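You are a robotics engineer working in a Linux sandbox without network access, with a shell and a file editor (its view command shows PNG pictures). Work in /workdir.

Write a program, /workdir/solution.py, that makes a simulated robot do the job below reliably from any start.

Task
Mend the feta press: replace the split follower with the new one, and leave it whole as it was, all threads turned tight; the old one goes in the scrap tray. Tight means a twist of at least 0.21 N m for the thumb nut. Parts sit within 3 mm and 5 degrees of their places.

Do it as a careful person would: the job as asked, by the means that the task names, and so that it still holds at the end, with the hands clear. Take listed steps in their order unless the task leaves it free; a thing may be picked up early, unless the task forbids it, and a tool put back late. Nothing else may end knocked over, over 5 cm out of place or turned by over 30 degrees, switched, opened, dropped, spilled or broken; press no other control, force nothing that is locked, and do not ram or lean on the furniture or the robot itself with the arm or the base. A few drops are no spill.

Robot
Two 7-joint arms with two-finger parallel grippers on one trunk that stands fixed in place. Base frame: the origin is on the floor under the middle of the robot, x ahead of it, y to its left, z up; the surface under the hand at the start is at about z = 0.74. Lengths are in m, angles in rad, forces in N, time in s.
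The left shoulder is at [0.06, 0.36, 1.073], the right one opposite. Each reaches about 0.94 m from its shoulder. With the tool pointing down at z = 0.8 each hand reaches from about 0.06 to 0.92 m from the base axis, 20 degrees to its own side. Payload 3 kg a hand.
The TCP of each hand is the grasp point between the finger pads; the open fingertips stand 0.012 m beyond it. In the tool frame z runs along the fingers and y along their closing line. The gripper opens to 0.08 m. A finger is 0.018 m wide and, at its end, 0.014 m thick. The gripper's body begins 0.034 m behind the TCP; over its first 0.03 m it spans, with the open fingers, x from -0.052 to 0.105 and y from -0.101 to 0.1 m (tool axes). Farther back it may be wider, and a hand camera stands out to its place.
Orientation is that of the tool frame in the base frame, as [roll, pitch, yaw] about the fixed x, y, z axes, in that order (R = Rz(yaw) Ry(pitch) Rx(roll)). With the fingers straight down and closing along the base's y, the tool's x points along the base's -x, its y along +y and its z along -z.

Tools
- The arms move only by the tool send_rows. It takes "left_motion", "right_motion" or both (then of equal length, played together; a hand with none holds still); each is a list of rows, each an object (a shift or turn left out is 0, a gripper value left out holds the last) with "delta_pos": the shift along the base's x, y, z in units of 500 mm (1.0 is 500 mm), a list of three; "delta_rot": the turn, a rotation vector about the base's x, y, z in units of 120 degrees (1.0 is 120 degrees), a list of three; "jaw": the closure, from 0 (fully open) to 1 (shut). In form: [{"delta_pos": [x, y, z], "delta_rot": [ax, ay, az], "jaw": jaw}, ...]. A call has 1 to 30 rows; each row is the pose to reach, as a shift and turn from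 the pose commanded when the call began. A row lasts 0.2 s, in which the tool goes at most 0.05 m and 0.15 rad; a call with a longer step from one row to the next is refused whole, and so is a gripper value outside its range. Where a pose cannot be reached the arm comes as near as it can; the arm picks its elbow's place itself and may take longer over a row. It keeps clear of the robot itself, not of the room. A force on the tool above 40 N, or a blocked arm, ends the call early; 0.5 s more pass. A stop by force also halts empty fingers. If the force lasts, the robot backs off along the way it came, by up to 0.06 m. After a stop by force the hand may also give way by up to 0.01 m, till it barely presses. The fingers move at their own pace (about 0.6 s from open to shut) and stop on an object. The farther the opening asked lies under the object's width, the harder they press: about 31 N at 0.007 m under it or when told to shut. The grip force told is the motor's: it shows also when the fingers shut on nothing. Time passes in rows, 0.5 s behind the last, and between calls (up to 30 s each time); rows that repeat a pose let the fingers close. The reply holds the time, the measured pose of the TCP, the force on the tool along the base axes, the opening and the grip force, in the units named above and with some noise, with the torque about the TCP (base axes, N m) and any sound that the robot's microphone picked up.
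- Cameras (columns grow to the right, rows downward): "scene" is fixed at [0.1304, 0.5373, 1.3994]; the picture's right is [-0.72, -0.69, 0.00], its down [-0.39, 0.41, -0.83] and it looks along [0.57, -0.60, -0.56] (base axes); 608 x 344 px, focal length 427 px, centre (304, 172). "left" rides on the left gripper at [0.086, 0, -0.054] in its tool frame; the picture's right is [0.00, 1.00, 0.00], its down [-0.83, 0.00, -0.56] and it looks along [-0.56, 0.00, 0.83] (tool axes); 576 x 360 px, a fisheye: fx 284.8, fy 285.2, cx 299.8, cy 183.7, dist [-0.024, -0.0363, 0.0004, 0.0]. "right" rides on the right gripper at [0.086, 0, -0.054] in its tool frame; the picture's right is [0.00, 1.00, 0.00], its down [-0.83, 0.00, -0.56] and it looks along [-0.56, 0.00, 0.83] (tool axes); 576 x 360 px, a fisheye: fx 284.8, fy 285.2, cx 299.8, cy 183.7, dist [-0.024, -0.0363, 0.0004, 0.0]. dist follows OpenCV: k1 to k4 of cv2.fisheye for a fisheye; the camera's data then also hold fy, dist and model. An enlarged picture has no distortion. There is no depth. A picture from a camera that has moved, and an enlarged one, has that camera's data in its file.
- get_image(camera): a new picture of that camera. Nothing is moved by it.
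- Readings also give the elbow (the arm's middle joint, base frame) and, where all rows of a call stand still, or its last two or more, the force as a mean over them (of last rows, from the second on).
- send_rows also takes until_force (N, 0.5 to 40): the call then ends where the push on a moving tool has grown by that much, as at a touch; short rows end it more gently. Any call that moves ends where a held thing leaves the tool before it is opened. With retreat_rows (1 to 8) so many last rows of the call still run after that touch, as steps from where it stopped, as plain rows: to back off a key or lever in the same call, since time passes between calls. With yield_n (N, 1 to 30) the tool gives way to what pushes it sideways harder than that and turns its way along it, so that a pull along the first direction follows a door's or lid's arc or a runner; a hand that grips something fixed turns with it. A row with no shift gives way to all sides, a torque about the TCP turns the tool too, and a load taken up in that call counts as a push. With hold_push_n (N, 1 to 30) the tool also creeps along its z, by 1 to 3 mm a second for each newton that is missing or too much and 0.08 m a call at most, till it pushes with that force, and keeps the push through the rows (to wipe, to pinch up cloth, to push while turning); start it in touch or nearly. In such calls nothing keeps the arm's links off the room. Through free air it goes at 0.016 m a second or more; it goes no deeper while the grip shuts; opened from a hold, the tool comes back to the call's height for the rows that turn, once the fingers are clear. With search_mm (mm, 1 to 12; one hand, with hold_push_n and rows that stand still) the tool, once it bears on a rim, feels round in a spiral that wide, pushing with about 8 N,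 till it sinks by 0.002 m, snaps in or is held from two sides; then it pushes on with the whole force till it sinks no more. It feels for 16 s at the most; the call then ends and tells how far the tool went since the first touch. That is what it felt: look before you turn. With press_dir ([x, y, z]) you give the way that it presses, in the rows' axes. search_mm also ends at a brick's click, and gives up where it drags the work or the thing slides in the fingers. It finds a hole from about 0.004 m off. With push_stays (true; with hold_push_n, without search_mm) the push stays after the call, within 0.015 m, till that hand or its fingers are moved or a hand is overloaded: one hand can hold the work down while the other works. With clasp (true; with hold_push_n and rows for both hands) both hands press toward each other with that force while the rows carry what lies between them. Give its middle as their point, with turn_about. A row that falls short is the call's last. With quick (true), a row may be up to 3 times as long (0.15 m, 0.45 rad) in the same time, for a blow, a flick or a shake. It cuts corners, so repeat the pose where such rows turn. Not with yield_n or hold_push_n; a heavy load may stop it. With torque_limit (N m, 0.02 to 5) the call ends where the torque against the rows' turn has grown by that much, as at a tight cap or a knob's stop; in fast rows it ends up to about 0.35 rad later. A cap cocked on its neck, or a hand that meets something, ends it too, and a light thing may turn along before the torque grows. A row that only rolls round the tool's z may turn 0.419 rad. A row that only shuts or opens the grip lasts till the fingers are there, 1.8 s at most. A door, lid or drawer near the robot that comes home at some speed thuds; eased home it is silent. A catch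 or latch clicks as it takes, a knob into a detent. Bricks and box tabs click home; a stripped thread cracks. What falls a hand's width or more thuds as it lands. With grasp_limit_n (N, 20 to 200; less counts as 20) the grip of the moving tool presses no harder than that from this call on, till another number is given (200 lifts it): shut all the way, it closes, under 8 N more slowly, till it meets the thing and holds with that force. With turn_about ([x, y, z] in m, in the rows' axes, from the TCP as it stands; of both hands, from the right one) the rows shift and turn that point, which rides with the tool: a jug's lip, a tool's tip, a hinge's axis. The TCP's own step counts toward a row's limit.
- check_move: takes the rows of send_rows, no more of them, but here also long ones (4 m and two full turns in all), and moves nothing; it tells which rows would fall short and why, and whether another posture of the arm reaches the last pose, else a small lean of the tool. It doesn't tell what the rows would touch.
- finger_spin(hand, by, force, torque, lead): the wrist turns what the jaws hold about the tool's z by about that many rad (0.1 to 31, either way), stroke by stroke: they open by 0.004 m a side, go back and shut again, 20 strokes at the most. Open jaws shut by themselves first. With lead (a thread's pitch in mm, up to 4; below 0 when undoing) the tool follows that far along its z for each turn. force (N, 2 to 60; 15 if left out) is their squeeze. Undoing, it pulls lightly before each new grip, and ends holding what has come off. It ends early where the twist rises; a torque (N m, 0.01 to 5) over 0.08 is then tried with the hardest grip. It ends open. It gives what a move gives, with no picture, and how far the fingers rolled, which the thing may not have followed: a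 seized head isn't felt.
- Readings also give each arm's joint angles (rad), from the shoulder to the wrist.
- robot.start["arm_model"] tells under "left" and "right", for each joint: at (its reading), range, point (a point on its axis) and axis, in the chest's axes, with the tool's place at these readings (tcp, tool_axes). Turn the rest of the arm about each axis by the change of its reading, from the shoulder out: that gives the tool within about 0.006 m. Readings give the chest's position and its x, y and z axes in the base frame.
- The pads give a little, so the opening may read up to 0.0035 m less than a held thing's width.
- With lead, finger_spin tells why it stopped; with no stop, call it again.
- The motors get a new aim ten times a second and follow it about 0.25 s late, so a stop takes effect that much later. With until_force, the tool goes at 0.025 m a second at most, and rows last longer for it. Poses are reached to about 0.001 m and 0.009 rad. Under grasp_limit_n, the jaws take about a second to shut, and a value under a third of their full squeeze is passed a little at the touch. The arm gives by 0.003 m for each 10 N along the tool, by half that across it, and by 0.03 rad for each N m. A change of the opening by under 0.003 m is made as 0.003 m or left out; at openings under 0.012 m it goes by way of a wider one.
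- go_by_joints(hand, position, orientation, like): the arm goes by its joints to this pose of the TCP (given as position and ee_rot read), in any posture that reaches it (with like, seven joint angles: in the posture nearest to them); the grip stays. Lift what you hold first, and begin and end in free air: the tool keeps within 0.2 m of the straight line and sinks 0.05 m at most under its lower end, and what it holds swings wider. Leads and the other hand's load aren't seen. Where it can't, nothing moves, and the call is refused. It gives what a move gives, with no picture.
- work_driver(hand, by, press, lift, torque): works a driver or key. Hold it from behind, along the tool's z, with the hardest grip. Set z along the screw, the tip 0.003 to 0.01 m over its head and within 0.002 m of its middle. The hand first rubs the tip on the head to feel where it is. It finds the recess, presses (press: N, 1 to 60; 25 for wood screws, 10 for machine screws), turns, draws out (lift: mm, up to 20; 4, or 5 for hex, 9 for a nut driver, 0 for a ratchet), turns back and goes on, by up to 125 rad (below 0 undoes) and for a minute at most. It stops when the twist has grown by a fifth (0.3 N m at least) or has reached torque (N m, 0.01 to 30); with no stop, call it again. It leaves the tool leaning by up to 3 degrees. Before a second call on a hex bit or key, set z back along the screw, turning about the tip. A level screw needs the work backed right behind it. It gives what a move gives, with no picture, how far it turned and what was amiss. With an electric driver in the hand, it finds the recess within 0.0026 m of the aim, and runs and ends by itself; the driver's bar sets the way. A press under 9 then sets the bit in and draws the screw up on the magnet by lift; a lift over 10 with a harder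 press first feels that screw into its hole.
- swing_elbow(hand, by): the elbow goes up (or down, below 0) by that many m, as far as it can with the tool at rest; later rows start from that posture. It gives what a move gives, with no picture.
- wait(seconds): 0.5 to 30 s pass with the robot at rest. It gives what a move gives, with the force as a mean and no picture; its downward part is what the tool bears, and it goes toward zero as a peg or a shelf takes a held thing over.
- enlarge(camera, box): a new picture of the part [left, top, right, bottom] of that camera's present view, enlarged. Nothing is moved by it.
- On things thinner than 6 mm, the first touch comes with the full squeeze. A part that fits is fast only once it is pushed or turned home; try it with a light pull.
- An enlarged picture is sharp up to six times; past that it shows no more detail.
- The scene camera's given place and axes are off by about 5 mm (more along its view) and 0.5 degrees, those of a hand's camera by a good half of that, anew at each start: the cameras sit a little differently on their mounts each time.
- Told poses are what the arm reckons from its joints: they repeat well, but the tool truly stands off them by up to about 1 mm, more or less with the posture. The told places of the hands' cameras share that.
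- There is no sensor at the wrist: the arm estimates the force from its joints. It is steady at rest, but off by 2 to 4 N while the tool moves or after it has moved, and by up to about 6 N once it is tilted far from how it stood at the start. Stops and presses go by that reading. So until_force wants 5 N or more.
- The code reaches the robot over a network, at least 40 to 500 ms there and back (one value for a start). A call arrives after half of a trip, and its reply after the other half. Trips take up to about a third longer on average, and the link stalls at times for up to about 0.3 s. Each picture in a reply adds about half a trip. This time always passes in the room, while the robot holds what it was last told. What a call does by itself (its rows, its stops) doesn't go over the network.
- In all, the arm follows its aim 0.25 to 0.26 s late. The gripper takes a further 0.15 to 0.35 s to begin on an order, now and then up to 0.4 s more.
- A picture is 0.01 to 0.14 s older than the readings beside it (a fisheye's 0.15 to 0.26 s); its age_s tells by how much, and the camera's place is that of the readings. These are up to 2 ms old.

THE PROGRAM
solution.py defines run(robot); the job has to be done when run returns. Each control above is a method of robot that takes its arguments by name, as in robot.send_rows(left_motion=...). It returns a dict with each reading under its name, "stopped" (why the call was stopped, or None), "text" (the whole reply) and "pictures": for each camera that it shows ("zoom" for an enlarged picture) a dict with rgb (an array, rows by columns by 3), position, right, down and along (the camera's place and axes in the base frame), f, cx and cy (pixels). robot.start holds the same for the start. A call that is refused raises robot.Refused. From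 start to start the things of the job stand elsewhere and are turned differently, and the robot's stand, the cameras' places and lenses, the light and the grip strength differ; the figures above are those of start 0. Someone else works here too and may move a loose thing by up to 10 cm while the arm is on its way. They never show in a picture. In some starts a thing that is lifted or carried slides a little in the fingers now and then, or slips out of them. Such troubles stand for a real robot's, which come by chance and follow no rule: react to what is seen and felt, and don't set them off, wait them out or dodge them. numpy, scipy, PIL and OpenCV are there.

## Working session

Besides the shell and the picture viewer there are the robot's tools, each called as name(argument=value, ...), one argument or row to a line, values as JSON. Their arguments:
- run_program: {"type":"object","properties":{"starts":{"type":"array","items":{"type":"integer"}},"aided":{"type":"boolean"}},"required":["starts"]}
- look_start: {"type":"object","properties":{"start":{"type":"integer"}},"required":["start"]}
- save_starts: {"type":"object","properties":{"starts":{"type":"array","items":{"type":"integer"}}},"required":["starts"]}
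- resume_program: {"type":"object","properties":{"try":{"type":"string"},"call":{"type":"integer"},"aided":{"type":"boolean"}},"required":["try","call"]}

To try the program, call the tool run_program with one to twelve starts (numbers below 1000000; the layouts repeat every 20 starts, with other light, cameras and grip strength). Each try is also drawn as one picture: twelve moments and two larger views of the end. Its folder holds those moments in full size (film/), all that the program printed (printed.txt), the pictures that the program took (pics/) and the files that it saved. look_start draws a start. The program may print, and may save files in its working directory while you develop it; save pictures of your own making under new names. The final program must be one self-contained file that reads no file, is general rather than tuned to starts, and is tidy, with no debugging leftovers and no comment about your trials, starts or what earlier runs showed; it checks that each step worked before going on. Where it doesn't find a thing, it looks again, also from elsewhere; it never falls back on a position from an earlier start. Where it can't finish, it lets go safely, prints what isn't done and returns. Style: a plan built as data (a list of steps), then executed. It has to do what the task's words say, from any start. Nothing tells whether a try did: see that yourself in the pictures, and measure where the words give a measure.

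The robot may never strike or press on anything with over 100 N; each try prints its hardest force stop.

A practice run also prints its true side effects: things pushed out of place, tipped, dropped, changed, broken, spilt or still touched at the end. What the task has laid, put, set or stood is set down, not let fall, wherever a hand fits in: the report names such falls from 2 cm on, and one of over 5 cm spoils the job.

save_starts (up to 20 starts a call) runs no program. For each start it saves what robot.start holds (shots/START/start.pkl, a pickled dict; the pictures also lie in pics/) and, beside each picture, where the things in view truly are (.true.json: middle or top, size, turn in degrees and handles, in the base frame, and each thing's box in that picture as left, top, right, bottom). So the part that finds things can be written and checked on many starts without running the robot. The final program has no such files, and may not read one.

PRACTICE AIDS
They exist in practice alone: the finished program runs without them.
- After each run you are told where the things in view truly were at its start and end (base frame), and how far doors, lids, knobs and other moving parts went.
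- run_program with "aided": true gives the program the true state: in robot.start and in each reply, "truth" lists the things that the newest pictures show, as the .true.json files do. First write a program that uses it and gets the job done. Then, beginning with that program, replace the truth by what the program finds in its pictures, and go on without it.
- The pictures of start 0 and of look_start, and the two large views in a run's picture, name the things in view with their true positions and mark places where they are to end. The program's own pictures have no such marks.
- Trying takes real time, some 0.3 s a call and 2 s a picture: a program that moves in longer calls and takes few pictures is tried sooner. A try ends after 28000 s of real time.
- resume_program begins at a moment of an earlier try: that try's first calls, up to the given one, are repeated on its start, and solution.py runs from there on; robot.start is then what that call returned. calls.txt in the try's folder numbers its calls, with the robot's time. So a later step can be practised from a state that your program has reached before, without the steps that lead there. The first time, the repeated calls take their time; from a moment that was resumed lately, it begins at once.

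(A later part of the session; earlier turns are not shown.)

```bash
cd /workdir/runs; awk '$1>=228 && $1<=280' 010_start15/log.txt | cut -c1-190 | grep -v "n2  \["; echo; awk '$1>=194 && $1<=280' 010_start5/log.txt | cut -c1-190 | grep -v "n2  \["
```

```text
 230.3   #141 r n0 o0 [560.4, -40.5, 915.7] y-0.00 e [0.2, 0.9, -0.4] F [0.9, 3.1, 0.1] Tz 0.03 w29.2 j7 0.67 
 231.7   #142 r n4  [560.3, -41.7, 928.7] y-0.00 e [0.1, -0.3, -0.3] F [0.5, 1.3, -13.1] Tz -0.16 w29.6 j7 0.65 
 232.9   #143 r n3  [559.7, -41.7, 944.4] y-0.00 e [-0.5, -0.3, 0.4] F [-0.8, -0.6, -14.6] Tz -0.2 w29.9 j7 0.64 
 232.9  GAUGE 049_r_left_stud nothing
 234.5   #145 r n15  [560.3, -40.5, 943.7] y-0.00 e [0.0, 0.0, 0.0] F [0.3, 0.8, -9.4] Tz -0.17 w29.9 j7 0.65 STOP stopped in row 4 (right hand): the force on the tool changed by as much as 
 236.5   #146 r n0 o47 [560.7, -38.8, 945.4] y-0.00 e [0.4, 1.7, 1.7] F [0.1, 6.5, -2.6] Tz -0.03 w47.9 j7 0.64 
 237.9   #147 r n4  [559.6, -41.3, 985.1] y-0.00 e [-0.7, -0.8, -0.6] F [-1.9, 1.1, -1.0] Tz 0.03 w46.9 j7 0.63 
 239.5   #148 r n2 o51 [559.6, -41.3, 985.0] y0.00 e [-0.5, -0.8, -1.1] F [-1.8, 1.1, -1.0] Tz 0.02 w51.0 j7 0.63 
 239.5  GAUGE 050_r_left_nut FAIL 0.17 [546.3, -45.7, 931.8] d [-13.7, -5.3, 1.7] yaw -14.3 tilt 0.7  TRUE d[-14.8, -34.7, 29.8] tilt 0
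 241.1   #150 r n4  [517.3, -124.9, 1014.3] y0.00 e [-0.3, -0.8, -0.7] F [0.5, 2.1, -0.6] Tz 0.08 w51.0 j7 0.47 
 241.1  GAUGE 052_r_press OK 0.70 [560.7, -87.7, 749.0] d [0.6, 0.3, 0.0] yaw 1.4 tilt 0.0  TRUE d[-1.3, -1.7, 0.0] tilt 0
 241.1  SEEK 051_r_seek_press True [560.7, -87.7, 749.0] cpu 6.9
 241.1  GAUGE 053_r_left_nut FAIL 0.14 [548.8, -11.1, 929.8] d [-10.0, 1.7, -0.3] yaw 1.4 tilt 1.0  TRUE d[-12.1, -0.1, 27.8] tilt 0
 249.9   #154 r n4  [498.1, -13.6, 1014.2] y0.00 e [-0.7, -0.8, -0.8] F [1.6, 0.9, -1.9] Tz -0.01 w51.0 j7 0.70 
 249.9  GAUGE 055_r_left_nut nothing
 249.9  GAUGE 056_r_left_nut FAIL 0.31 [518.5, -94.9, 769.0] d [-5.1, -0.9, 0.0] yaw 1.4 tilt 0.3  TRUE d[-45.4, 66.1, -126.0] tilt 0
 249.9  SEEK 054_r_seek_left_nut False  cpu 0.6
 252.3   #158 r n5  [498.4, 146.5, 1013.8] y0.00 e [-0.4, -0.7, -1.2] F [-0.3, 0.6, 0.7] Tz 0.03 w51.0 j7 0.98 
 252.3  SEEK 057_r_seek_left_nut False  cpu 0.5
 255.3   #160 r n9  [498.1, -173.9, 1014.1] y0.00 e [-0.7, -1.1, -0.9] F [-2.4, 1.8, -2.2] Tz -0.02 w51.0 j7 0.37 
 255.3  SEEK 058_r_seek_left_nut False  cpu 0.4
 257.8   #162 r n7  [338.8, -14.0, 1014.3] y0.00 e [-0.0, -1.2, -0.7] F [1.6, -1.5, -1.0] Tz 0.01 w51.0 j7 0.77 
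 257.8  SEEK 059_r_seek_left_nut False  cpu 0.5
 259.9   #164 r n5  [338.5, 146.4, 1013.9] y0.00 e [-0.3, -0.8, -1.1] F [-0.5, -0.2, -1.2] Tz 0.12 w51.0 j7 1.16 
 259.9  SEEK 060_r_seek_left_nut False  cpu 0.6
 263.0   #166 r n9  [337.8, -173.5, 1014.0] y0.00 e [-1.0, -0.7, -1.0] F [-1.8, 1.4, 0.6] Tz 0.02 w51.0 j7 0.44 
 263.0  SEEK 061_r_seek_left_nut False  cpu 0.5
 266.3   #168 r n10  [658.3, -14.0, 1014.4] y0.00 e [-0.5, -1.2, -0.6] F [0.1, 0.3, 0.7] Tz 0.14 w51.0 j7 0.62 
 266.3  SEEK 062_r_seek_left_nut False  cpu 0.4
 268.8   #170 r n5  [659.1, 146.6, 1014.1] y0.00 e [0.3, -0.6, -0.9] F [-0.9, 0.5, 0.4] Tz 0.07 w51.0 j7 0.77 
 268.8  SEEK 063_r_seek_left_nut False  cpu 0.5
 272.1   #172 r n9  [658.3, -173.8, 1013.8] y0.00 e [-0.5, -1.0, -1.2] F [0.0, 1.1, -0.2] Tz 0.05 w51.0 j7 0.36 
 272.1  SEEK 064_r_seek_left_nut False  cpu 0.5
 276.2   #174 r n14  [500.8, 296.2, 1013.1] y0.00 e [0.0, 0.0, 0.0] F [-0.3, 1.5, -1.2] Tz -0.02 w51.0 j7 1.03 STOP the hand fell short of its aim
 276.2 TROUBLE Trouble('the right hand was stopped: the hand fell short of its aim') 
 276.2 STEP recover
 278.4   #176 r n2 o51 [501.0, 295.9, 1013.5] y0.00 e [0.2, -0.3, 0.4] F [0.1, 0.7, -0.9] Tz -0.02 w51.0 j7 1.03 
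 278.4 STEP set_aside left nut

 194.1   #109 l n3  [569.9, 39.1, 955.9] y2.91 e [-0.5, 0.2, -0.3] F [0.1, 0.4, 0.4] Tz -0.02 w43.2 j7 -2.60 
 194.1 STEP set_aside left nut
 199.8   #110 l n22 o51 [569.8, 39.1, 957.3] y-0.30 e [-0.6, 0.2, -0.6] F [0.7, 1.8, 0.1] Tz 0.02 w51.1 j7 0.34 
 201.7   #111 l n6  [570.5, 38.8, 957.5] y0.40 e [0.1, -0.1, -0.8] F [0.3, 1.0, -1.1] Tz 0.03 w51.1 j7 1.02 
 201.7  GAUGE 041_l_left_nut OK 0.75 [570.7, 39.1, 902.1] d [0.1, 0.3, -0.1] yaw 16.6 tilt 0.5  TRUE d[1.7, -0.8, 0.1] tilt 0
 204.7   #113 l n10  [570.8, 39.0, 915.5] y0.40 e [-0.0, -0.2, -0.6] F [0.2, -0.9, 0.6] Tz 0.0 w51.1 j7 1.03 
 204.7  GAUGE 042_l_left_nut OK 0.76 [569.8, 39.1, 902.2] d [-0.9, -0.1, 0.1] yaw 16.6 tilt 0.8  TRUE d[0.9, -0.9, 0.2] tilt 0
 207.9   #116 l n0 o0 [569.5, 39.2, 915.6] y0.40 e [-0.5, 0.0, -0.6] F [0.1, 1.1, 0.6] Tz -0.09 w30.6 j7 1.03 
 209.4   #117 l n4  [570.1, 39.6, 928.3] y0.40 e [0.1, 0.4, -0.7] F [0.3, 1.0, 0.5] Tz -0.07 w30.6 j7 1.02 
 210.6   #118 l n3  [569.8, 39.7, 943.7] y0.40 e [-0.2, 0.5, -0.3] F [0.3, 0.9, -0.4] Tz 0.01 w30.6 j7 1.02 
 210.6  GAUGE 043_l_left_stud FAIL 0.32 [558.3, 29.2, 907.0] d [-0.8, -3.4, 0.0] yaw 16.6 tilt 0.0  
 214.7   #120 l n15  [570.0, 39.7, 915.5] y0.40 e [0.0, 0.5, -0.7] F [1.0, 3.8, 0.0] Tz 0.01 w29.5 j7 1.02 
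 215.9   #121 l n0 o47 [570.2, 39.0, 915.9] y0.40 e [0.2, -0.2, -0.3] F [0.2, -0.7, 0.6] Tz 0.13 w47.5 j7 1.03 
 217.4   #122 l n4  [569.8, 39.1, 957.9] y0.40 e [-0.2, -0.1, -0.3] F [1.1, 0.3, -0.2] Tz -0.08 w47.5 j7 1.02 
 219.1   #123 l n4 o51 [570.5, 39.7, 958.1] y0.00 e [0.1, -0.2, -0.0] F [-0.7, -0.5, 0.3] Tz -0.07 w51.5 j7 0.62 
 219.1  GAUGE 044_l_left_nut OK 0.81 [569.6, 39.2, 902.9] d [-0.6, -0.6, 0.8] yaw 16.3 tilt 0.7  TRUE d[0.7, -0.8, 0.9] tilt 0
 222.1   #125 l n10  [570.1, 39.2, 916.9] y0.00 e [0.3, 0.0, -0.0] F [1.0, -0.5, 0.8] Tz 0.03 w51.5 j7 0.64 
 222.1  GAUGE 045_l_left_nut OK 0.77 [569.6, 39.4, 902.4] d [-0.1, 0.3, -0.5] yaw 16.3 tilt 0.7  TRUE d[0.7, -0.5, 0.4] tilt 0
 226.4   #128 l n9 o43 [570.0, 39.9, 915.7] y2.85 e [0.2, 0.4, -0.7] F [-0.1, -0.9, 0.4] Tz 0.16 w43.6 j7 -2.56 
 226.4  GAUGE 046_l_left_nut OK 0.80 [569.9, 39.0, 902.2] d [0.4, -0.4, -0.2] yaw 16.3 tilt 0.7  TRUE d[0.9, -0.9, 0.2] tilt 0
 231.6   #131 l n10 o0 [573.3, 42.1, 917.3] y0.59 e [0.0, 0.0, 0.0] F [2.0, 0.5, -0.9] Tz 0.05 w0.0 j7 1.20 STOP stopped in row 11 (left hand): the held thing left the tool; the commanded po
 235.0   #132 l n10 o43 [571.6, 41.5, 918.0] y2.89 e [-1.7, -0.6, 0.7] F [0.1, 1.1, 0.9] Tz -0.06 w43.2 j7 -2.55 
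 235.0  GAUGE 047_l_left_nut FAIL 0.23 [559.2, 27.4, 901.7] d [-10.8, -11.6, -0.4] yaw 16.2 tilt 0.3  TRUE d[34.1, -31.5, -0.3] tilt 0
 241.5   #135 l n22  [525.3, -30.6, 1007.7] y-0.41 e [-1.5, -1.1, -0.1] F [0.4, 0.3, -0.1] Tz 0.01 w43.2 j7 0.38 
 243.0   #136 l n4  [519.3, -40.3, 1015.1] y0.00 e [-1.2, -1.0, 0.1] F [0.5, 0.9, -0.7] Tz -0.01 w43.2 j7 0.79 
 243.0  GAUGE 049_l_press OK 0.73 [527.6, -18.9, 749.0] d [0.3, -0.0, 0.0] yaw 2.0 tilt 0.0  TRUE d[-0.4, -2.9, 0.0] tilt 0
 243.0  SEEK 048_l_seek_press True [527.6, -18.9, 749.0] cpu 7.5
 243.0  GAUGE 050_l_left_nut OK 0.86 [525.5, 56.0, 902.6] d [0.5, 0.0, 0.4] yaw 2.0 tilt 0.5  TRUE d[0.6, -2.9, 0.6] tilt 0
 252.6   #140 l n3  [519.7, -40.1, 1055.6] y0.00 e [-0.8, -0.8, 0.6] F [0.3, 0.5, -0.2] Tz -0.1 w43.2 j7 0.77 
 252.6 TROUBLE Trouble('the left nut has been moved') 
 252.6 STEP recover
 255.0   #142 l n2 o43 [519.7, -40.2, 1055.6] y0.00 e [-0.8, -0.9, 0.6] F [0.4, 0.6, -0.3] Tz -0.09 w43.2 j7 0.77 
 255.0 STEP set_aside left nut
 257.3   #143 l n5 o51 [525.1, 55.6, 959.1] y0.00 e [-0.5, -0.5, 0.5] F [0.8, 0.5, 0.9] Tz -0.05 w51.1 j7 0.63 
 257.3  GAUGE 051_l_left_nut OK 0.77 [525.6, 57.5, 902.6] d [0.1, 1.4, 0.0] yaw 2.0 tilt 0.4  TRUE d[0.7, -1.5, 0.6] tilt 0
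 260.3   #145 l n10  [524.6, 56.9, 917.2] y0.00 e [-1.1, -0.6, 0.6] F [-1.1, 0.5, 0.4] Tz 0.06 w51.1 j7 0.66 
 260.3  GAUGE 052_l_left_nut OK 0.75 [525.4, 57.6, 902.3] d [-0.3, 0.1, -0.3] yaw 2.0 tilt 0.7  TRUE d[0.5, -1.4, 0.3] tilt 0
 264.4   #149 l n0 o0 [525.5, 57.6, 916.3] y0.00 e [-0.0, -0.0, -0.0] F [0.8, 0.6, 0.7] Tz 0.15 w31.3 j7 0.66 
 265.9   #150 l n4  [525.2, 57.6, 928.9] y0.00 e [-0.3, -0.0, -0.1] F [0.7, 1.6, -0.5] Tz -0.02 w31.3 j7 0.65 
 267.2   #151 l n3  [525.4, 57.7, 943.8] y0.00 e [-0.1, 0.1, -0.2] F [1.2, 0.5, -1.0] Tz -0.17 w31.3 j7 0.64 
 267.2  GAUGE 053_l_left_stud OK 0.77 [526.6, 57.4, 907.0] d [1.6, 1.4, 0.0] yaw 2.0 tilt 0.0  
 267.2  GAUGE 054_l_left_nut OK 0.75 [525.9, 57.3, 929.6] d [0.7, -0.3, -0.3] yaw 2.1 tilt 0.6 grip [-0.5, -0.3, 14.2] TRUE d[1.0, -0.7, -0.4] tilt 0
 271.1   #155 l n7  [400.6, 220.5, 956.2] y0.00 e [-0.5, 0.1, -0.8] F [1.1, 1.6, -1.4] Tz 0.01 w31.3 j7 0.29 
 272.9   #156 l n6  [400.8, 220.1, 784.1] y0.00 e [-0.3, -0.3, -0.1] F [0.0, 0.8, -0.6] Tz -0.04 w31.3 j7 0.60 
 272.9  GAUGE 055_l_left_nut OK 0.75 [401.3, 220.0, 770.2] d [-0.0, 0.3, 0.3] yaw 2.0 tilt 0.5 grip [-0.5, -0.1, 13.9] TRUE d[1.4, -1.0, 0.2] tilt 0
 275.2   #158 l n6  [400.5, 220.2, 762.1] y0.00 e [-0.7, 0.0, 0.2] F [-0.2, 0.1, 0.3] Tz 0.08 w31.3 j7 0.65 
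 277.2   #159 l n7  [401.0, 219.6, 753.9] y0.00 e [0.0, 0.0, 0.0] F [-3.4, 2.3, 9.5] Tz 0.04 w31.3 j7 0.65 STOP stopped in row 7 (left hand): the force on the tool changed by as much as was 
 278.3   #160 l n0 o47 [401.0, 219.6, 753.9] y0.00 e [0.0, 0.0, 0.0] F [-0.2, 0.3, 0.3] Tz 0.03 w47.2 j7 0.65 
 279.8   #161 l n4  [400.9, 219.8, 795.4] y0.00 e [-0.1, 0.2, -0.5] F [0.8, 1.6, 0.5] Tz -0.11 w47.2 j7 0.57 
 279.8  GAUGE 056_l_left_nut OK 0.78 [401.3, 219.5, 740.5] d [-0.3, 0.0, 0.5] yaw 2.1 tilt 0.7  TRUE d[0.4, -0.5, 0.5] tilt 0
 279.8 STEP unscrew right nut
```

```bash
cd /workdir; ls; cat build.sh; wc -l src/*; cat src/a_head.py src/b_shapes.py src/c_models.py
```

```text
aided1.py
aided2.py
build.sh
clean.py
dev.py
exp1.py
fake.py
head1.py
lib.py
m.py
mont.py
mounts.pkl
pics
pl.sh
runs
shots
solution.py
src
start0
t1.py
t2.py
t3.py
t4.py
t5.py
t6.py
t7.py
t8.py
t8b.py
t9.py
tab.py
v
vis.py
cd /workdir; cat src/[a-h]_*.py > clean.py; if [ "$1" = clean ]; then cp clean.py solution.py; else cat clean.py dev.py > solution.py; fi; python3 -c "import solution" && python3 -m pyflakes clean.py 2>/dev/null; wc -l solution.py
   76 src/a_head.py
  110 src/b_shapes.py
   30 src/c_models.py
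  125 src/d_vision.py
  176 src/e_arm.py
  152 src/f_scene.py
  439 src/g_job.py
   53 src/h_plan.py
 1161 total
"""Mend the feta press: swap its split follower for the new one and put it together again.

Parts are found by fitting the outlines of simple solid models to the edges in the hand
cameras' pictures. The job is the list PLAN at the end of this file; every step checks its result.
Lengths are in m, except in the part models, which are written in mm.
"""
from dataclasses import dataclass, field, replace

import cv2
import numpy as np
from scipy.spatial.transform import Rotation

cv2.setNumThreads(1)

MM = 0.001
UP = np.array([0.0, 0.0, 1.0])


class Trouble(Exception):
    """A step did not work out; it may be tried again."""


def turn(yaw):
    return Rotation.from_rotvec(yaw * UP).as_matrix()


def rotvec(matrix):
    return Rotation.from_matrix(matrix).as_rotvec()


def spin(vector):
    return Rotation.from_rotvec(vector).as_matrix()


def wrap(angle, period=2 * np.pi):
    return (angle + period / 2) % period - period / 2


def gap(a, b):
    """Level distance between two points."""
    return float(np.hypot(a[0] - b[0], a[1] - b[1]))


def at_height(point, z):
    return np.array([point[0], point[1], z])


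def grid(*ticks):
    return np.stack(np.meshgrid(*ticks), -1).reshape(-1, len(ticks))


@dataclass
class Pose:
    p: np.ndarray
    R: np.ndarray = field(default_factory=lambda: np.eye(3))

    def __call__(self, points):
        return np.asarray(points) @ self.R.T + self.p

    def __mul__(self, other):
        return Pose(self(other.p), self.R @ other.R)

    def inverse(self):
        return Pose(-self.R.T @ self.p, self.R.T)

    def shifted(self, by):
        return Pose(self.p + by, self.R)

    @property
    def yaw(self):
        return float(np.arctan2(self.R[1, 0], self.R[0, 0]))

    @property
    def tilt(self):
        return float(np.arccos(np.clip(self.R[2, 2], -1, 1)))


# ---------------------------------------------------------------- models of the things

@dataclass
class Solid:
    """An upright cylinder (half is its radius, bore that of its hollow) or box (half is a pair), in m."""
    centre: np.ndarray
    half: object
    z0: float
    z1: float
    drawn: bool = True
    bore: float = 0.0

    def blocks(self, points, eye, slack):
        """Which of the points this solid hides from the eye."""
        start = points - [*self.centre, 0.0]
        ray = eye - points
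        ray = np.where(np.abs(ray) < 1e-9, 1e-9, ray)
        spans = [np.array([self.z0 + slack - start[:, 2], self.z1 - slack - start[:, 2]]) / ray[:, 2]]
        if np.isscalar(self.half):
            a = (ray[:, :2] ** 2).sum(1)
            b = (ray[:, :2] * start[:, :2]).sum(1)
            c = (start[:, :2] ** 2).sum(1) - (self.half - slack) ** 2
            root = np.sqrt(np.maximum(b * b - a * c, 0))
            spans.append(np.array([-b - root, -b + root]) / a)
        else:
            for k in (0, 1):
                half = self.half[k] - slack
                spans.append(np.array([-half - start[:, k], half - start[:, k]]) / ray[:, k])
        enter = np.max([s.min(0) for s in spans], 0)
        leave = np.min([s.max(0) for s in spans], 0)
        hidden = np.minimum(leave, 1) > np.maximum(enter, 0)
        if self.bore:
            at_rim = start + ray * spans[0][1][:, None]
            hidden &= np.maximum(np.hypot(*start[:, :2].T), np.hypot(*at_rim[:, :2].T)) > self.bore
        return hidden

    def distances(self, points):
        """Level distances of the points from the solid's footprint, below 0 inside it."""
        offset = np.abs(points[:, :2] - self.centre)
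        return np.hypot(*offset.T) - self.half if np.isscalar(self.half) else (offset - self.half).max(1)

    def edges(self, eye, step):
        """Points and tangents along the edges and, for a cylinder, its two flanks as the eye sees them."""
        x, y = self.centre
        if np.isscalar(self.half):
            lines = [circle(x, y, z, self.half, step) for z in (self.z0, self.z1)]
            bearing = np.arctan2(eye[1] - y, eye[0] - x)
            spread = np.arccos(min(1.0, self.half / max(gap(eye, self.centre), 1e-9)))
            feet = [(x + self.half * np.cos(a), y + self.half * np.sin(a))
                    for a in (bearing - spread, bearing + spread)]
        else:
            feet = [(x + i * self.half[0], y + j * self.half[1]) for i, j in ((1, 1), (1, -1), (-1, -1), (-1, 1))]
            lines = [segment((*feet[k - 1], z), (*feet[k], z), step) for k in range(4) for z in (self.z0, self.z1)]
        return lines + [segment((*foot, self.z0), (*foot, self.z1), step) for foot in feet]


def circle(x, y, z, radius, step):
    angles = np.linspace(0, 2 * np.pi, max(16, int(2 * np.pi * radius / step)), endpoint=False)
    cos, sin, zero = np.cos(angles), np.sin(angles), 0 * angles
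    return np.c_[x + radius * cos, y + radius * sin, z + zero], np.c_[-sin, cos, zero]


def segment(a, b, step):
    a, b = np.array(a), np.array(b)
    length = np.linalg.norm(b - a)
    count = max(1, int(length / step))
    share = (np.arange(count)[:, None] + 0.5) / count
    return a + share * (b - a), np.tile((b - a) / length, (count, 1))


def cylinder(radius, z0, z1, y=0.0, drawn=True, bore=0.0):
    return Solid(np.array([0.0, y]) * MM, radius * MM, z0 * MM, z1 * MM, drawn, bore * MM)


def box(length, width, z0, z1, x=0.0, y=0.0):
    return Solid(np.array([x, y]) * MM, (length / 2 * MM, width / 2 * MM), z0 * MM, z1 * MM)


@dataclass
class Shape:
    """Solids, and rings (x, y, z, radius in mm) drawn on their faces; step is the outline's grain."""
    solids: list
    rings: list = field(default_factory=list)
    step: float = 1.5 * MM

    def outline(self, pose, eye, screens=(), coarse=1.0):
        """The edge points that the eye sees, with their tangents; screens are (shape, pose) in the way."""
        own_eye, step = pose.inverse()(eye), self.step * coarse
        lines = [line for solid in self.solids if solid.drawn for line in solid.edges(own_eye, step)]
        lines += [circle(*(np.array(ring) * MM), step / 2) for ring in self.rings]
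        points, tangents = (np.vstack(column) for column in zip(*lines))
        seen = ~self.hides(points, own_eye, 0.15 * MM)
        points, tangents = pose(points[seen]), tangents[seen] @ pose.R.T
        for shape, place in screens:
            seen = ~shape.hides(place.inverse()(points), place.inverse()(eye), 0.15 * MM)
            points, tangents = points[seen], tangents[seen]
        return points, tangents

    def hides(self, points, eye, slack):
        return np.any([solid.blocks(points, eye, slack) for solid in self.solids], 0)

    def clearance(self, points):
        """How far the points pass beside the shape when they come down from above."""
        return min(solid.distances(points[points[:, 2] < solid.z1 + MM]).min(initial=1.0) for solid in self.solids)

    def solids_at(self, offset):
        return [replace(solid, centre=solid.centre + offset[:2], z0=solid.z0 + offset[2], z1=solid.z1 + offset[2])
                for solid in self.solids]


@dataclass
class Kind:
    """period: the turn after which it looks the same, 0 if round. grip: the TCP's height over its foot."""
    shape: Shape
    height: float
    period: float = 0.0
    width: float = 0.0
    grip: float = 0.0

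    @property
    def grain(self):
        """The step of a search for it in a wide picture."""
        return 1.4 * self.shape.step


STUD_SPAN = 75
NUT = Kind(Shape([cylinder(15.9, 6.3, 15), cylinder(9, 0, 6.3), cylinder(14.6, 15, 15.9, drawn=False)],
                 [(0, 0, 16, 4.33), (0, 0, 16, 14.9)]), 16 * MM, width=31 * MM, grip=14 * MM)
SPACER = Kind(Shape([cylinder(11, 0.6, 19.6)], [(0, 0, 20, 4.6)]), 20 * MM, width=22 * MM, grip=16 * MM)
BAR = Kind(Shape([box(31.6, 196, 0, 16)], [(0, STUD_SPAN, 16, 5), (0, -STUD_SPAN, 16, 5)], 3 * MM),
           16 * MM, np.pi, width=32 * MM, grip=17 * MM)
FOLLOWER = Kind(Shape([cylinder(43.5, 1.5, 28.6), cylinder(14.8, 28.6, 88.8)], step=3 * MM),
                90 * MM, width=30 * MM, grip=78 * MM)
HOOP = Kind(Shape([cylinder(47.9, 8, 60, bore=44.6)], [(0, 0, 60, 44.6)], 3 * MM), 60 * MM)
STUD = Kind(Shape([cylinder(4, -10, -1.5), cylinder(2.9, -1.5, -0.1, drawn=False)], [(0, 0, 0, 2.95)], 0.8 * MM), 0.0)
BASE = Kind(Shape([box(130, 200, 0, 20), cylinder(3.8, 26, 157, y=STUD_SPAN), cylinder(3.8, 26, 157, y=-STUD_SPAN)],
                  step=4 * MM), 158 * MM, np.pi)
TRAY = Kind(Shape([box(138, 138, 0, 24.5)], step=4 * MM), 25 * MM, np.pi / 2)
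BOARD = Kind(Shape([box(260, 700, 0, 9), box(244, 684, 8.5, 9.1)], step=7 * MM), 9 * MM, np.pi)
```

```bash
cd /workdir; cat src/d_vision.py src/e_arm.py
```

```text
# ---------------------------------------------------------------- seeing

@dataclass
class Fit:
    pose: Pose
    support: float


class View:
    """A picture with its camera; mount is the camera's shift and turn from where it is said to be."""

    def __init__(self, picture, mount=np.zeros(6)):
        self.picture = picture
        said = Pose(np.array(picture["position"]), np.array([picture[k] for k in ("right", "down", "along")]).T)
        self.camera = said * Pose(mount[:3], spin(mount[3:]))
        self.eye = self.camera.p
        self.slopes = {}

    def project(self, points):
        lens = self.picture
        x, y, z = np.moveaxis((points - self.eye) @ self.camera.R, -1, 0)
        if lens.get("model") == "fisheye":
            off_axis = np.maximum(np.hypot(x, y), 1e-9)
            angle = np.minimum(np.arctan2(off_axis, z), 1.4)
            scale = angle * (1 + np.polyval([*lens["dist"][::-1], 0], angle * angle)) / off_axis
        else:
            scale = 1 / np.maximum(z, 1e-3)
        return np.stack([lens["cx"] + lens["f"] * x * scale, lens["cy"] + lens.get("fy", lens["f"]) * y * scale], -1)

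    def pixel_size(self, point):
        own = self.camera.inverse()(point)
        return (np.linalg.norm(own) if self.picture.get("model") == "fisheye" else own[2]) / self.picture["f"]

    def inside(self, pixels, margin=3):
        height, width = self.picture["rgb"].shape[:2]
        return np.all((pixels > margin) & (pixels < [width - 1 - margin, height - 1 - margin]), -1)

    def colours(self, points):
        pixels = self.project(points)
        pixels = np.rint(pixels[self.inside(pixels)]).astype(int)
        return self.picture["rgb"][pixels[:, 1], pixels[:, 0]].astype(float)

    def edge_field(self, blur):
        """Per pixel: the colour gradient's structure tensor as (trace, xx - yy, 2 xy)."""
        blur = round(float(blur), 1)
        if blur not in self.slopes:
            lab = cv2.cvtColor(self.picture["rgb"].astype(np.float32) / 255, cv2.COLOR_RGB2Lab)
            lab = cv2.GaussianBlur(lab * np.float32([1.0, 1.5, 1.5]), (0, 0), blur)
            gx, gy = (cv2.Sobel(lab, cv2.CV_32F, i, 1 - i, scale=np.hypot(blur, 1.2) / 8) for i in (1, 0))
            xx, yy, xy = (gx * gx).sum(2), (gy * gy).sum(2), (gx * gy).sum(2)
            self.slopes[blur] = np.dstack([xx + yy, xx - yy, 2 * xy])
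        return self.slopes[blur]

    def sample(self, blur, pixels, normals):
        """Squared edge strength at the pixels: in all, and its excess along the normals over that across."""
        pixels = pixels.astype(np.float32)
        values = cv2.remap(self.edge_field(blur), pixels[..., 0], pixels[..., 1], cv2.INTER_LINEAR)
        nx, ny = normals[..., 0], normals[..., 1]
        return values[..., 0], values[..., 1] * (nx * nx - ny * ny) + values[..., 2] * 2 * nx * ny

    def trace(self, points, tangents):
        pixels = self.project(points)
        along = self.project(points + 0.1 * MM * tangents) - pixels
        along /= np.maximum(np.linalg.norm(along, axis=-1, keepdims=True), 1e-9)
        return pixels, along[..., ::-1] * [1, -1]

    def search(self, shape, guesses, reach, grain, screens=(), axes=np.eye(3)[:2], keep=3):
        """The best matches of the outline on a grid that reaches so far round each guess, along two axes."""
        reach = np.broadcast_to(reach, 2)
        cells = np.ceil(reach / 0.03).astype(int)
        halves = reach / cells
        shifts = grid(*(np.linspace(-half, half, 2 * int(np.ceil(half / grain)) + 1) for half in halves)) @ axes
        middles = grid(*((2 * np.arange(n) + 1 - n) * half for n, half in zip(cells, halves))) @ axes
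        blur = max(1.0, round(0.6 * grain / self.pixel_size(guesses[0].p)))
        found = []
        for guess in guesses:
            whole = len(shape.outline(guess, self.eye, coarse=2.5)[0])
            for middle in middles:
                pose = guess.shifted(middle)
                points, tangents = shape.outline(pose, self.eye, screens, coarse=2.5)
                pixels, normals = self.trace(points, tangents)
                if self.inside(pixels).sum() < 0.25 * whole:
                    continue
                energy, excess = self.sample(blur, self.project(points + shifts[:, None]), normals)
                match = (excess / (energy + 4.0)).sum(1) / max(len(points), 0.7 * whole)
                found.append((match.max(), pose.shifted(shifts[match.argmax()])))
        return [pose for _, pose in sorted(found, key=lambda item: -item[0])[:keep]]

    def refine(self, shape, pose, freedom, slack, screens=(), axes=np.eye(3)):
        """Draw the outline onto the nearest edges. freedom: how far shifts and turns along axes may go."""
        freedom = np.array(freedom, float)
        free = freedom > 0
        blur = 1.0 if self.picture.get("model") == "fisheye" else 1.5
        first = max(2.5, slack / self.pixel_size(pose.p))
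        moved, support = np.zeros(free.sum()), 0.0
        for reach in [*np.geomspace(first, 2.5, 5), 2.5]:
            points, tangents = shape.outline(pose, self.eye, screens)
            pixels, normals = self.trace(points, tangents)
            seen = self.inside(pixels)
            if seen.sum() < max(12, 0.4 * len(seen)):
                return Fit(pose, 0.0)
            points, pixels, normals = points[seen], pixels[seen], normals[seen]
            offsets = np.linspace(-reach - 1, reach + 1, 8 * int(reach) + 9)
            energy, excess = self.sample(blur, pixels[:, None] + offsets[:, None] * normals[:, None], normals[:, None])
            strength = np.sqrt(np.maximum(excess, 0))
            peaks = np.zeros(strength.shape)
            peaks[:, 1:-1] = (strength[:, 1:-1] >= strength[:, :-2]) & (strength[:, 1:-1] > strength[:, 2:])
            clear = peaks * np.maximum(excess, 0) / (energy + 2.0)
            best = (clear * strength ** 0.3 * np.exp(-0.5 * (offsets / reach) ** 2)).argmax(1)
            miss, trust = offsets[best], clear[np.arange(len(best)), best]
            moves = [np.tile(a, (len(points), 1)) for a in axes] + [np.cross(a, points - pose.p) for a in axes]
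            slope = np.stack([((self.project(points + 1e-4 * m) - pixels) * normals).sum(1) / 1e-4
                              for m, used in zip(moves, free) if used], 1)
            stiff, step = 1 / freedom[free] ** 2, np.zeros(free.sum())
            for _ in range(5):
                weight = 0.1 * trust / (1 + ((miss - slope @ step) / (0.45 * reach)) ** 2) ** 2
                step = np.linalg.solve(slope.T @ (weight[:, None] * slope) + np.diag(stiff),
                                       slope.T @ (weight * miss) - stiff * moved)
            moved += step
            change = np.zeros(6)
            change[free] = step
            pose = Pose(pose.p + change[:3] @ axes, spin(change[3:] @ axes) @ pose.R)
            support = float(np.mean(trust * (np.abs(miss - slope @ step) < 2.5)))
        return Fit(pose, support)


# ---------------------------------------------------------------- moving

FULL_OPENING = 0.08
FINGERTIP = 0.012
REACH = 0.83


def down(yaw=0.0):
    """The tool pointing down; at yaw 0 its camera is on the robot's side."""
    return turn(yaw) @ np.diag([-1.0, 1.0, -1.0])


def hand_shape(opening):
    """Fingers and palm in the tool's frame, as they stand in the camera's way."""
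    half = opening / 2 / MM
    return Shape([box(20, 16, -10, 12.5, y=side * (half + 7.5)) for side in (1, -1)]
                 + [box(24, 30, -40, -10, y=side * (half + 16)) for side in (1, -1)]
                 + [box(66, 202, -64, -34)])


def hand_points(opening):
    """Points on the hand's underside, in the tool's frame."""
    half = opening / 2 / MM
    finger = np.vstack([grid([-9, 0, 9], half + np.array([0, 7, 14]), [12]),
                        grid([-11, 0, 11], half + np.array([8, 18, 28]), [-12])])
    return MM * np.vstack([finger, finger * [1, -1, 1],
                           grid(np.linspace(-33, 33, 9), np.linspace(-101, 101, 26), [-34]),
                           grid(np.linspace(-52, 105, 21), np.linspace(-30, 30, 8), [-34])])


class Arm:
    """One arm with its camera. aim is the pose last commanded; grip is the held thing's pose in the tool."""

    def __init__(self, robot, hand):
        self.robot, self.hand, self.reply = robot, hand, robot.start
        self.side = 1 if hand == "left" else -1
        model = robot.start["arm_model"][hand]
        self.shoulder = np.array(model["point"][0])
        self.wrist_middle = np.mean(model["range"][6])
        self.aim = self.tool
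        self.lens = robot.start["pictures"][hand]
        self.camera = self.tool.inverse() * View(self.lens).camera
        self.mount = np.zeros(6)
        self.held = self.grip = None

    def read(self, name):
        return np.array(self.reply[f"{self.hand}_{name}"])

    @property
    def tool(self):
        return Pose(self.read("position"), Rotation.from_euler("xyz", self.read("ee_rot")).as_matrix())

    @property
    def opening(self):
        return float(self.read("grip_width"))

    @property
    def yaw(self):
        return wrap(self.aim.yaw + np.pi)

    @property
    def middle_yaw(self):
        """The yaw at which the wrist joint stands in the middle of its range."""
        return self.yaw + self.side * (self.wrist_middle - self.read("joint angles")[6])

    def send(self, steps, opening=None, **options):
        """One call: first the fingers, then the (shift, turn) steps from the aim. Returns why it fell short."""
        rows = [] if opening is None else [{"jaw": float(np.clip(1 - opening / FULL_OPENING, 0, 1))}]
        rows += [{"delta_pos": (shift / 0.5).tolist(), "delta_rot": (swing / np.radians(120)).tolist()}
                 for shift, swing in steps]
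        self.reply = self.robot.send_rows(**{f"{self.hand}_motion": rows}, **options)
        if steps:
            self.aim = Pose(self.aim.p + steps[-1][0], spin(steps[-1][1]) @ self.aim.R)
        stopped = self.reply["stopped"]
        if not stopped and np.linalg.norm(self.tool.p - self.aim.p) > 5 * MM:
            stopped = "the hand fell short of its aim"
        if stopped:
            self.aim = self.tool
        return stopped

    def go(self, target, opening=None, step=0.04, **options):
        """Move straight to the target, turning the way that the wrist joint allows."""
        start = self.aim
        change = target.R @ start.R.T
        twist = np.arctan2(change[1, 0] - change[0, 1], change[0, 0] + change[1, 1])
        spare = self.middle_yaw - self.yaw
        twist = spare + wrap(twist - spare)
        shift, swing = target.p - start.p, rotvec(change @ turn(-twist))
        count = int(np.ceil(max(1, np.linalg.norm(shift) / step, (abs(twist) + np.linalg.norm(swing)) / 0.14)))
        path = [Pose(start.p + share * shift, spin(share * swing) @ turn(share * twist) @ start.R)
                for share in np.arange(1, count + 1) / count]
        for first in range(0, count, 22):
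            steps = [(pose.p - self.aim.p, rotvec(pose.R @ self.aim.R.T)) for pose in path[first:first + 22]]
            steps += steps[-1:] * (first + 22 >= count)
            stopped = self.send(steps, None if first else opening, **options)
            if stopped:
                return stopped
        return None

    def move(self, target, opening=None, **options):
        """As go, where nothing ought to be met."""
        stopped = self.go(target, opening, **options)
        if stopped:
            raise Trouble(f"the {self.hand} hand was stopped: {stopped}")

    def rise(self, by, **options):
        self.move(self.aim.shifted(by * UP), **options)

    def settle(self, target, tolerance=0.4 * MM):
        """Move to the target and trim away what the joints' readings show to be left."""
        for _ in range(3):
            self.move(target)
            miss, skew = self.tool.p - target.p, rotvec(self.tool.R @ target.R.T)
            if np.hypot(*miss[:2]) < tolerance and np.linalg.norm(skew) < 0.012:
                return
            self.aim = Pose(target.p + 0.7 * miss, spin(0.7 * skew) @ target.R)
        self.aim = target

    def roll(self, by, rise=0.0, opening=None, rate=0.4, **options):
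        """Turn about the tool's own axis, anticlockwise as seen from above."""
        count = int(np.ceil(abs(by) / rate)) or 1
        axis = -self.aim.R[:, 2]
        return self.send([(share * rise * axis, share * by * axis) for share in np.arange(1, count + 1) / count],
                         opening, **options)

    def fingers(self, opening, **options):
        self.send([], opening, **options)

    def pause(self):
        self.reply = self.robot.wait(seconds=0.5)

    def twist(self):
        """The steady torque about the upright."""
        readings = []
        for _ in range(3):
            self.pause()
            readings.append(self.read("wrist_torque")[2])
        return float(np.mean(readings))

    def look(self):
        return View(self.robot.get_image(camera=self.hand)["pictures"][self.hand], self.mount)

    def look_closely(self, points, margin):
        """An enlarged view of the points and so much round them, or None if they are out of sight."""
        camera = self.tool * self.camera
        axes = dict(zip(("right", "down", "along"), camera.R.T))
        wide = View({**self.lens, "position": camera.p, **axes}, self.mount)
        pixels, border = wide.project(points), margin / wide.pixel_size(points.mean(0))
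        low, high = pixels.min(0) - border, pixels.max(0) + border
        middle, half = (low + high) / 2, max(40, (high - low).max() / 2)
        size = wide.picture["rgb"].shape[1::-1]
        low, high = np.maximum(middle - half, 0), np.minimum(middle + half, size)
        if (high - low).min() < 40:
            return None
        reply = self.robot.enlarge(camera=self.hand, box=[int(edge) for edge in (*low, *high)])
        return View(reply["pictures"]["zoom"], self.mount)

    def calibrate(self, views, points, height):
        """Correct the camera's mount from views of one point of known height, seen at these places."""
        rows, misses = [], []
        for view, point in zip(views, points):
            ray = (point - view.eye) / np.linalg.norm(point - view.eye)
            weight = (np.eye(3) - np.outer(ray, ray)) / (0.25 * MM) + np.outer(ray, ray) / MM
            swing = np.cross(np.eye(3), view.camera.inverse()(point)).T
            rows.append(weight @ np.c_[view.camera.R, view.camera.R @ swing, -np.eye(3)])
            misses.append(-weight @ point)
        prior = np.diag([1 / 0.003] * 3 + [1 / 0.005] * 3 + [0, 0, 1 / 0.0003])
        matrix = np.vstack([*rows, prior])
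        wanted = np.concatenate([*misses, prior @ np.r_[-self.mount, 0, 0, height]])
        solution = np.linalg.lstsq(matrix, wanted, rcond=None)[0]
        if np.abs(matrix @ solution - wanted).max() > 8:
            raise Trouble(f"the {self.hand} camera's views do not agree")
        self.mount = self.mount + solution[:6]
        return solution[6:]
```

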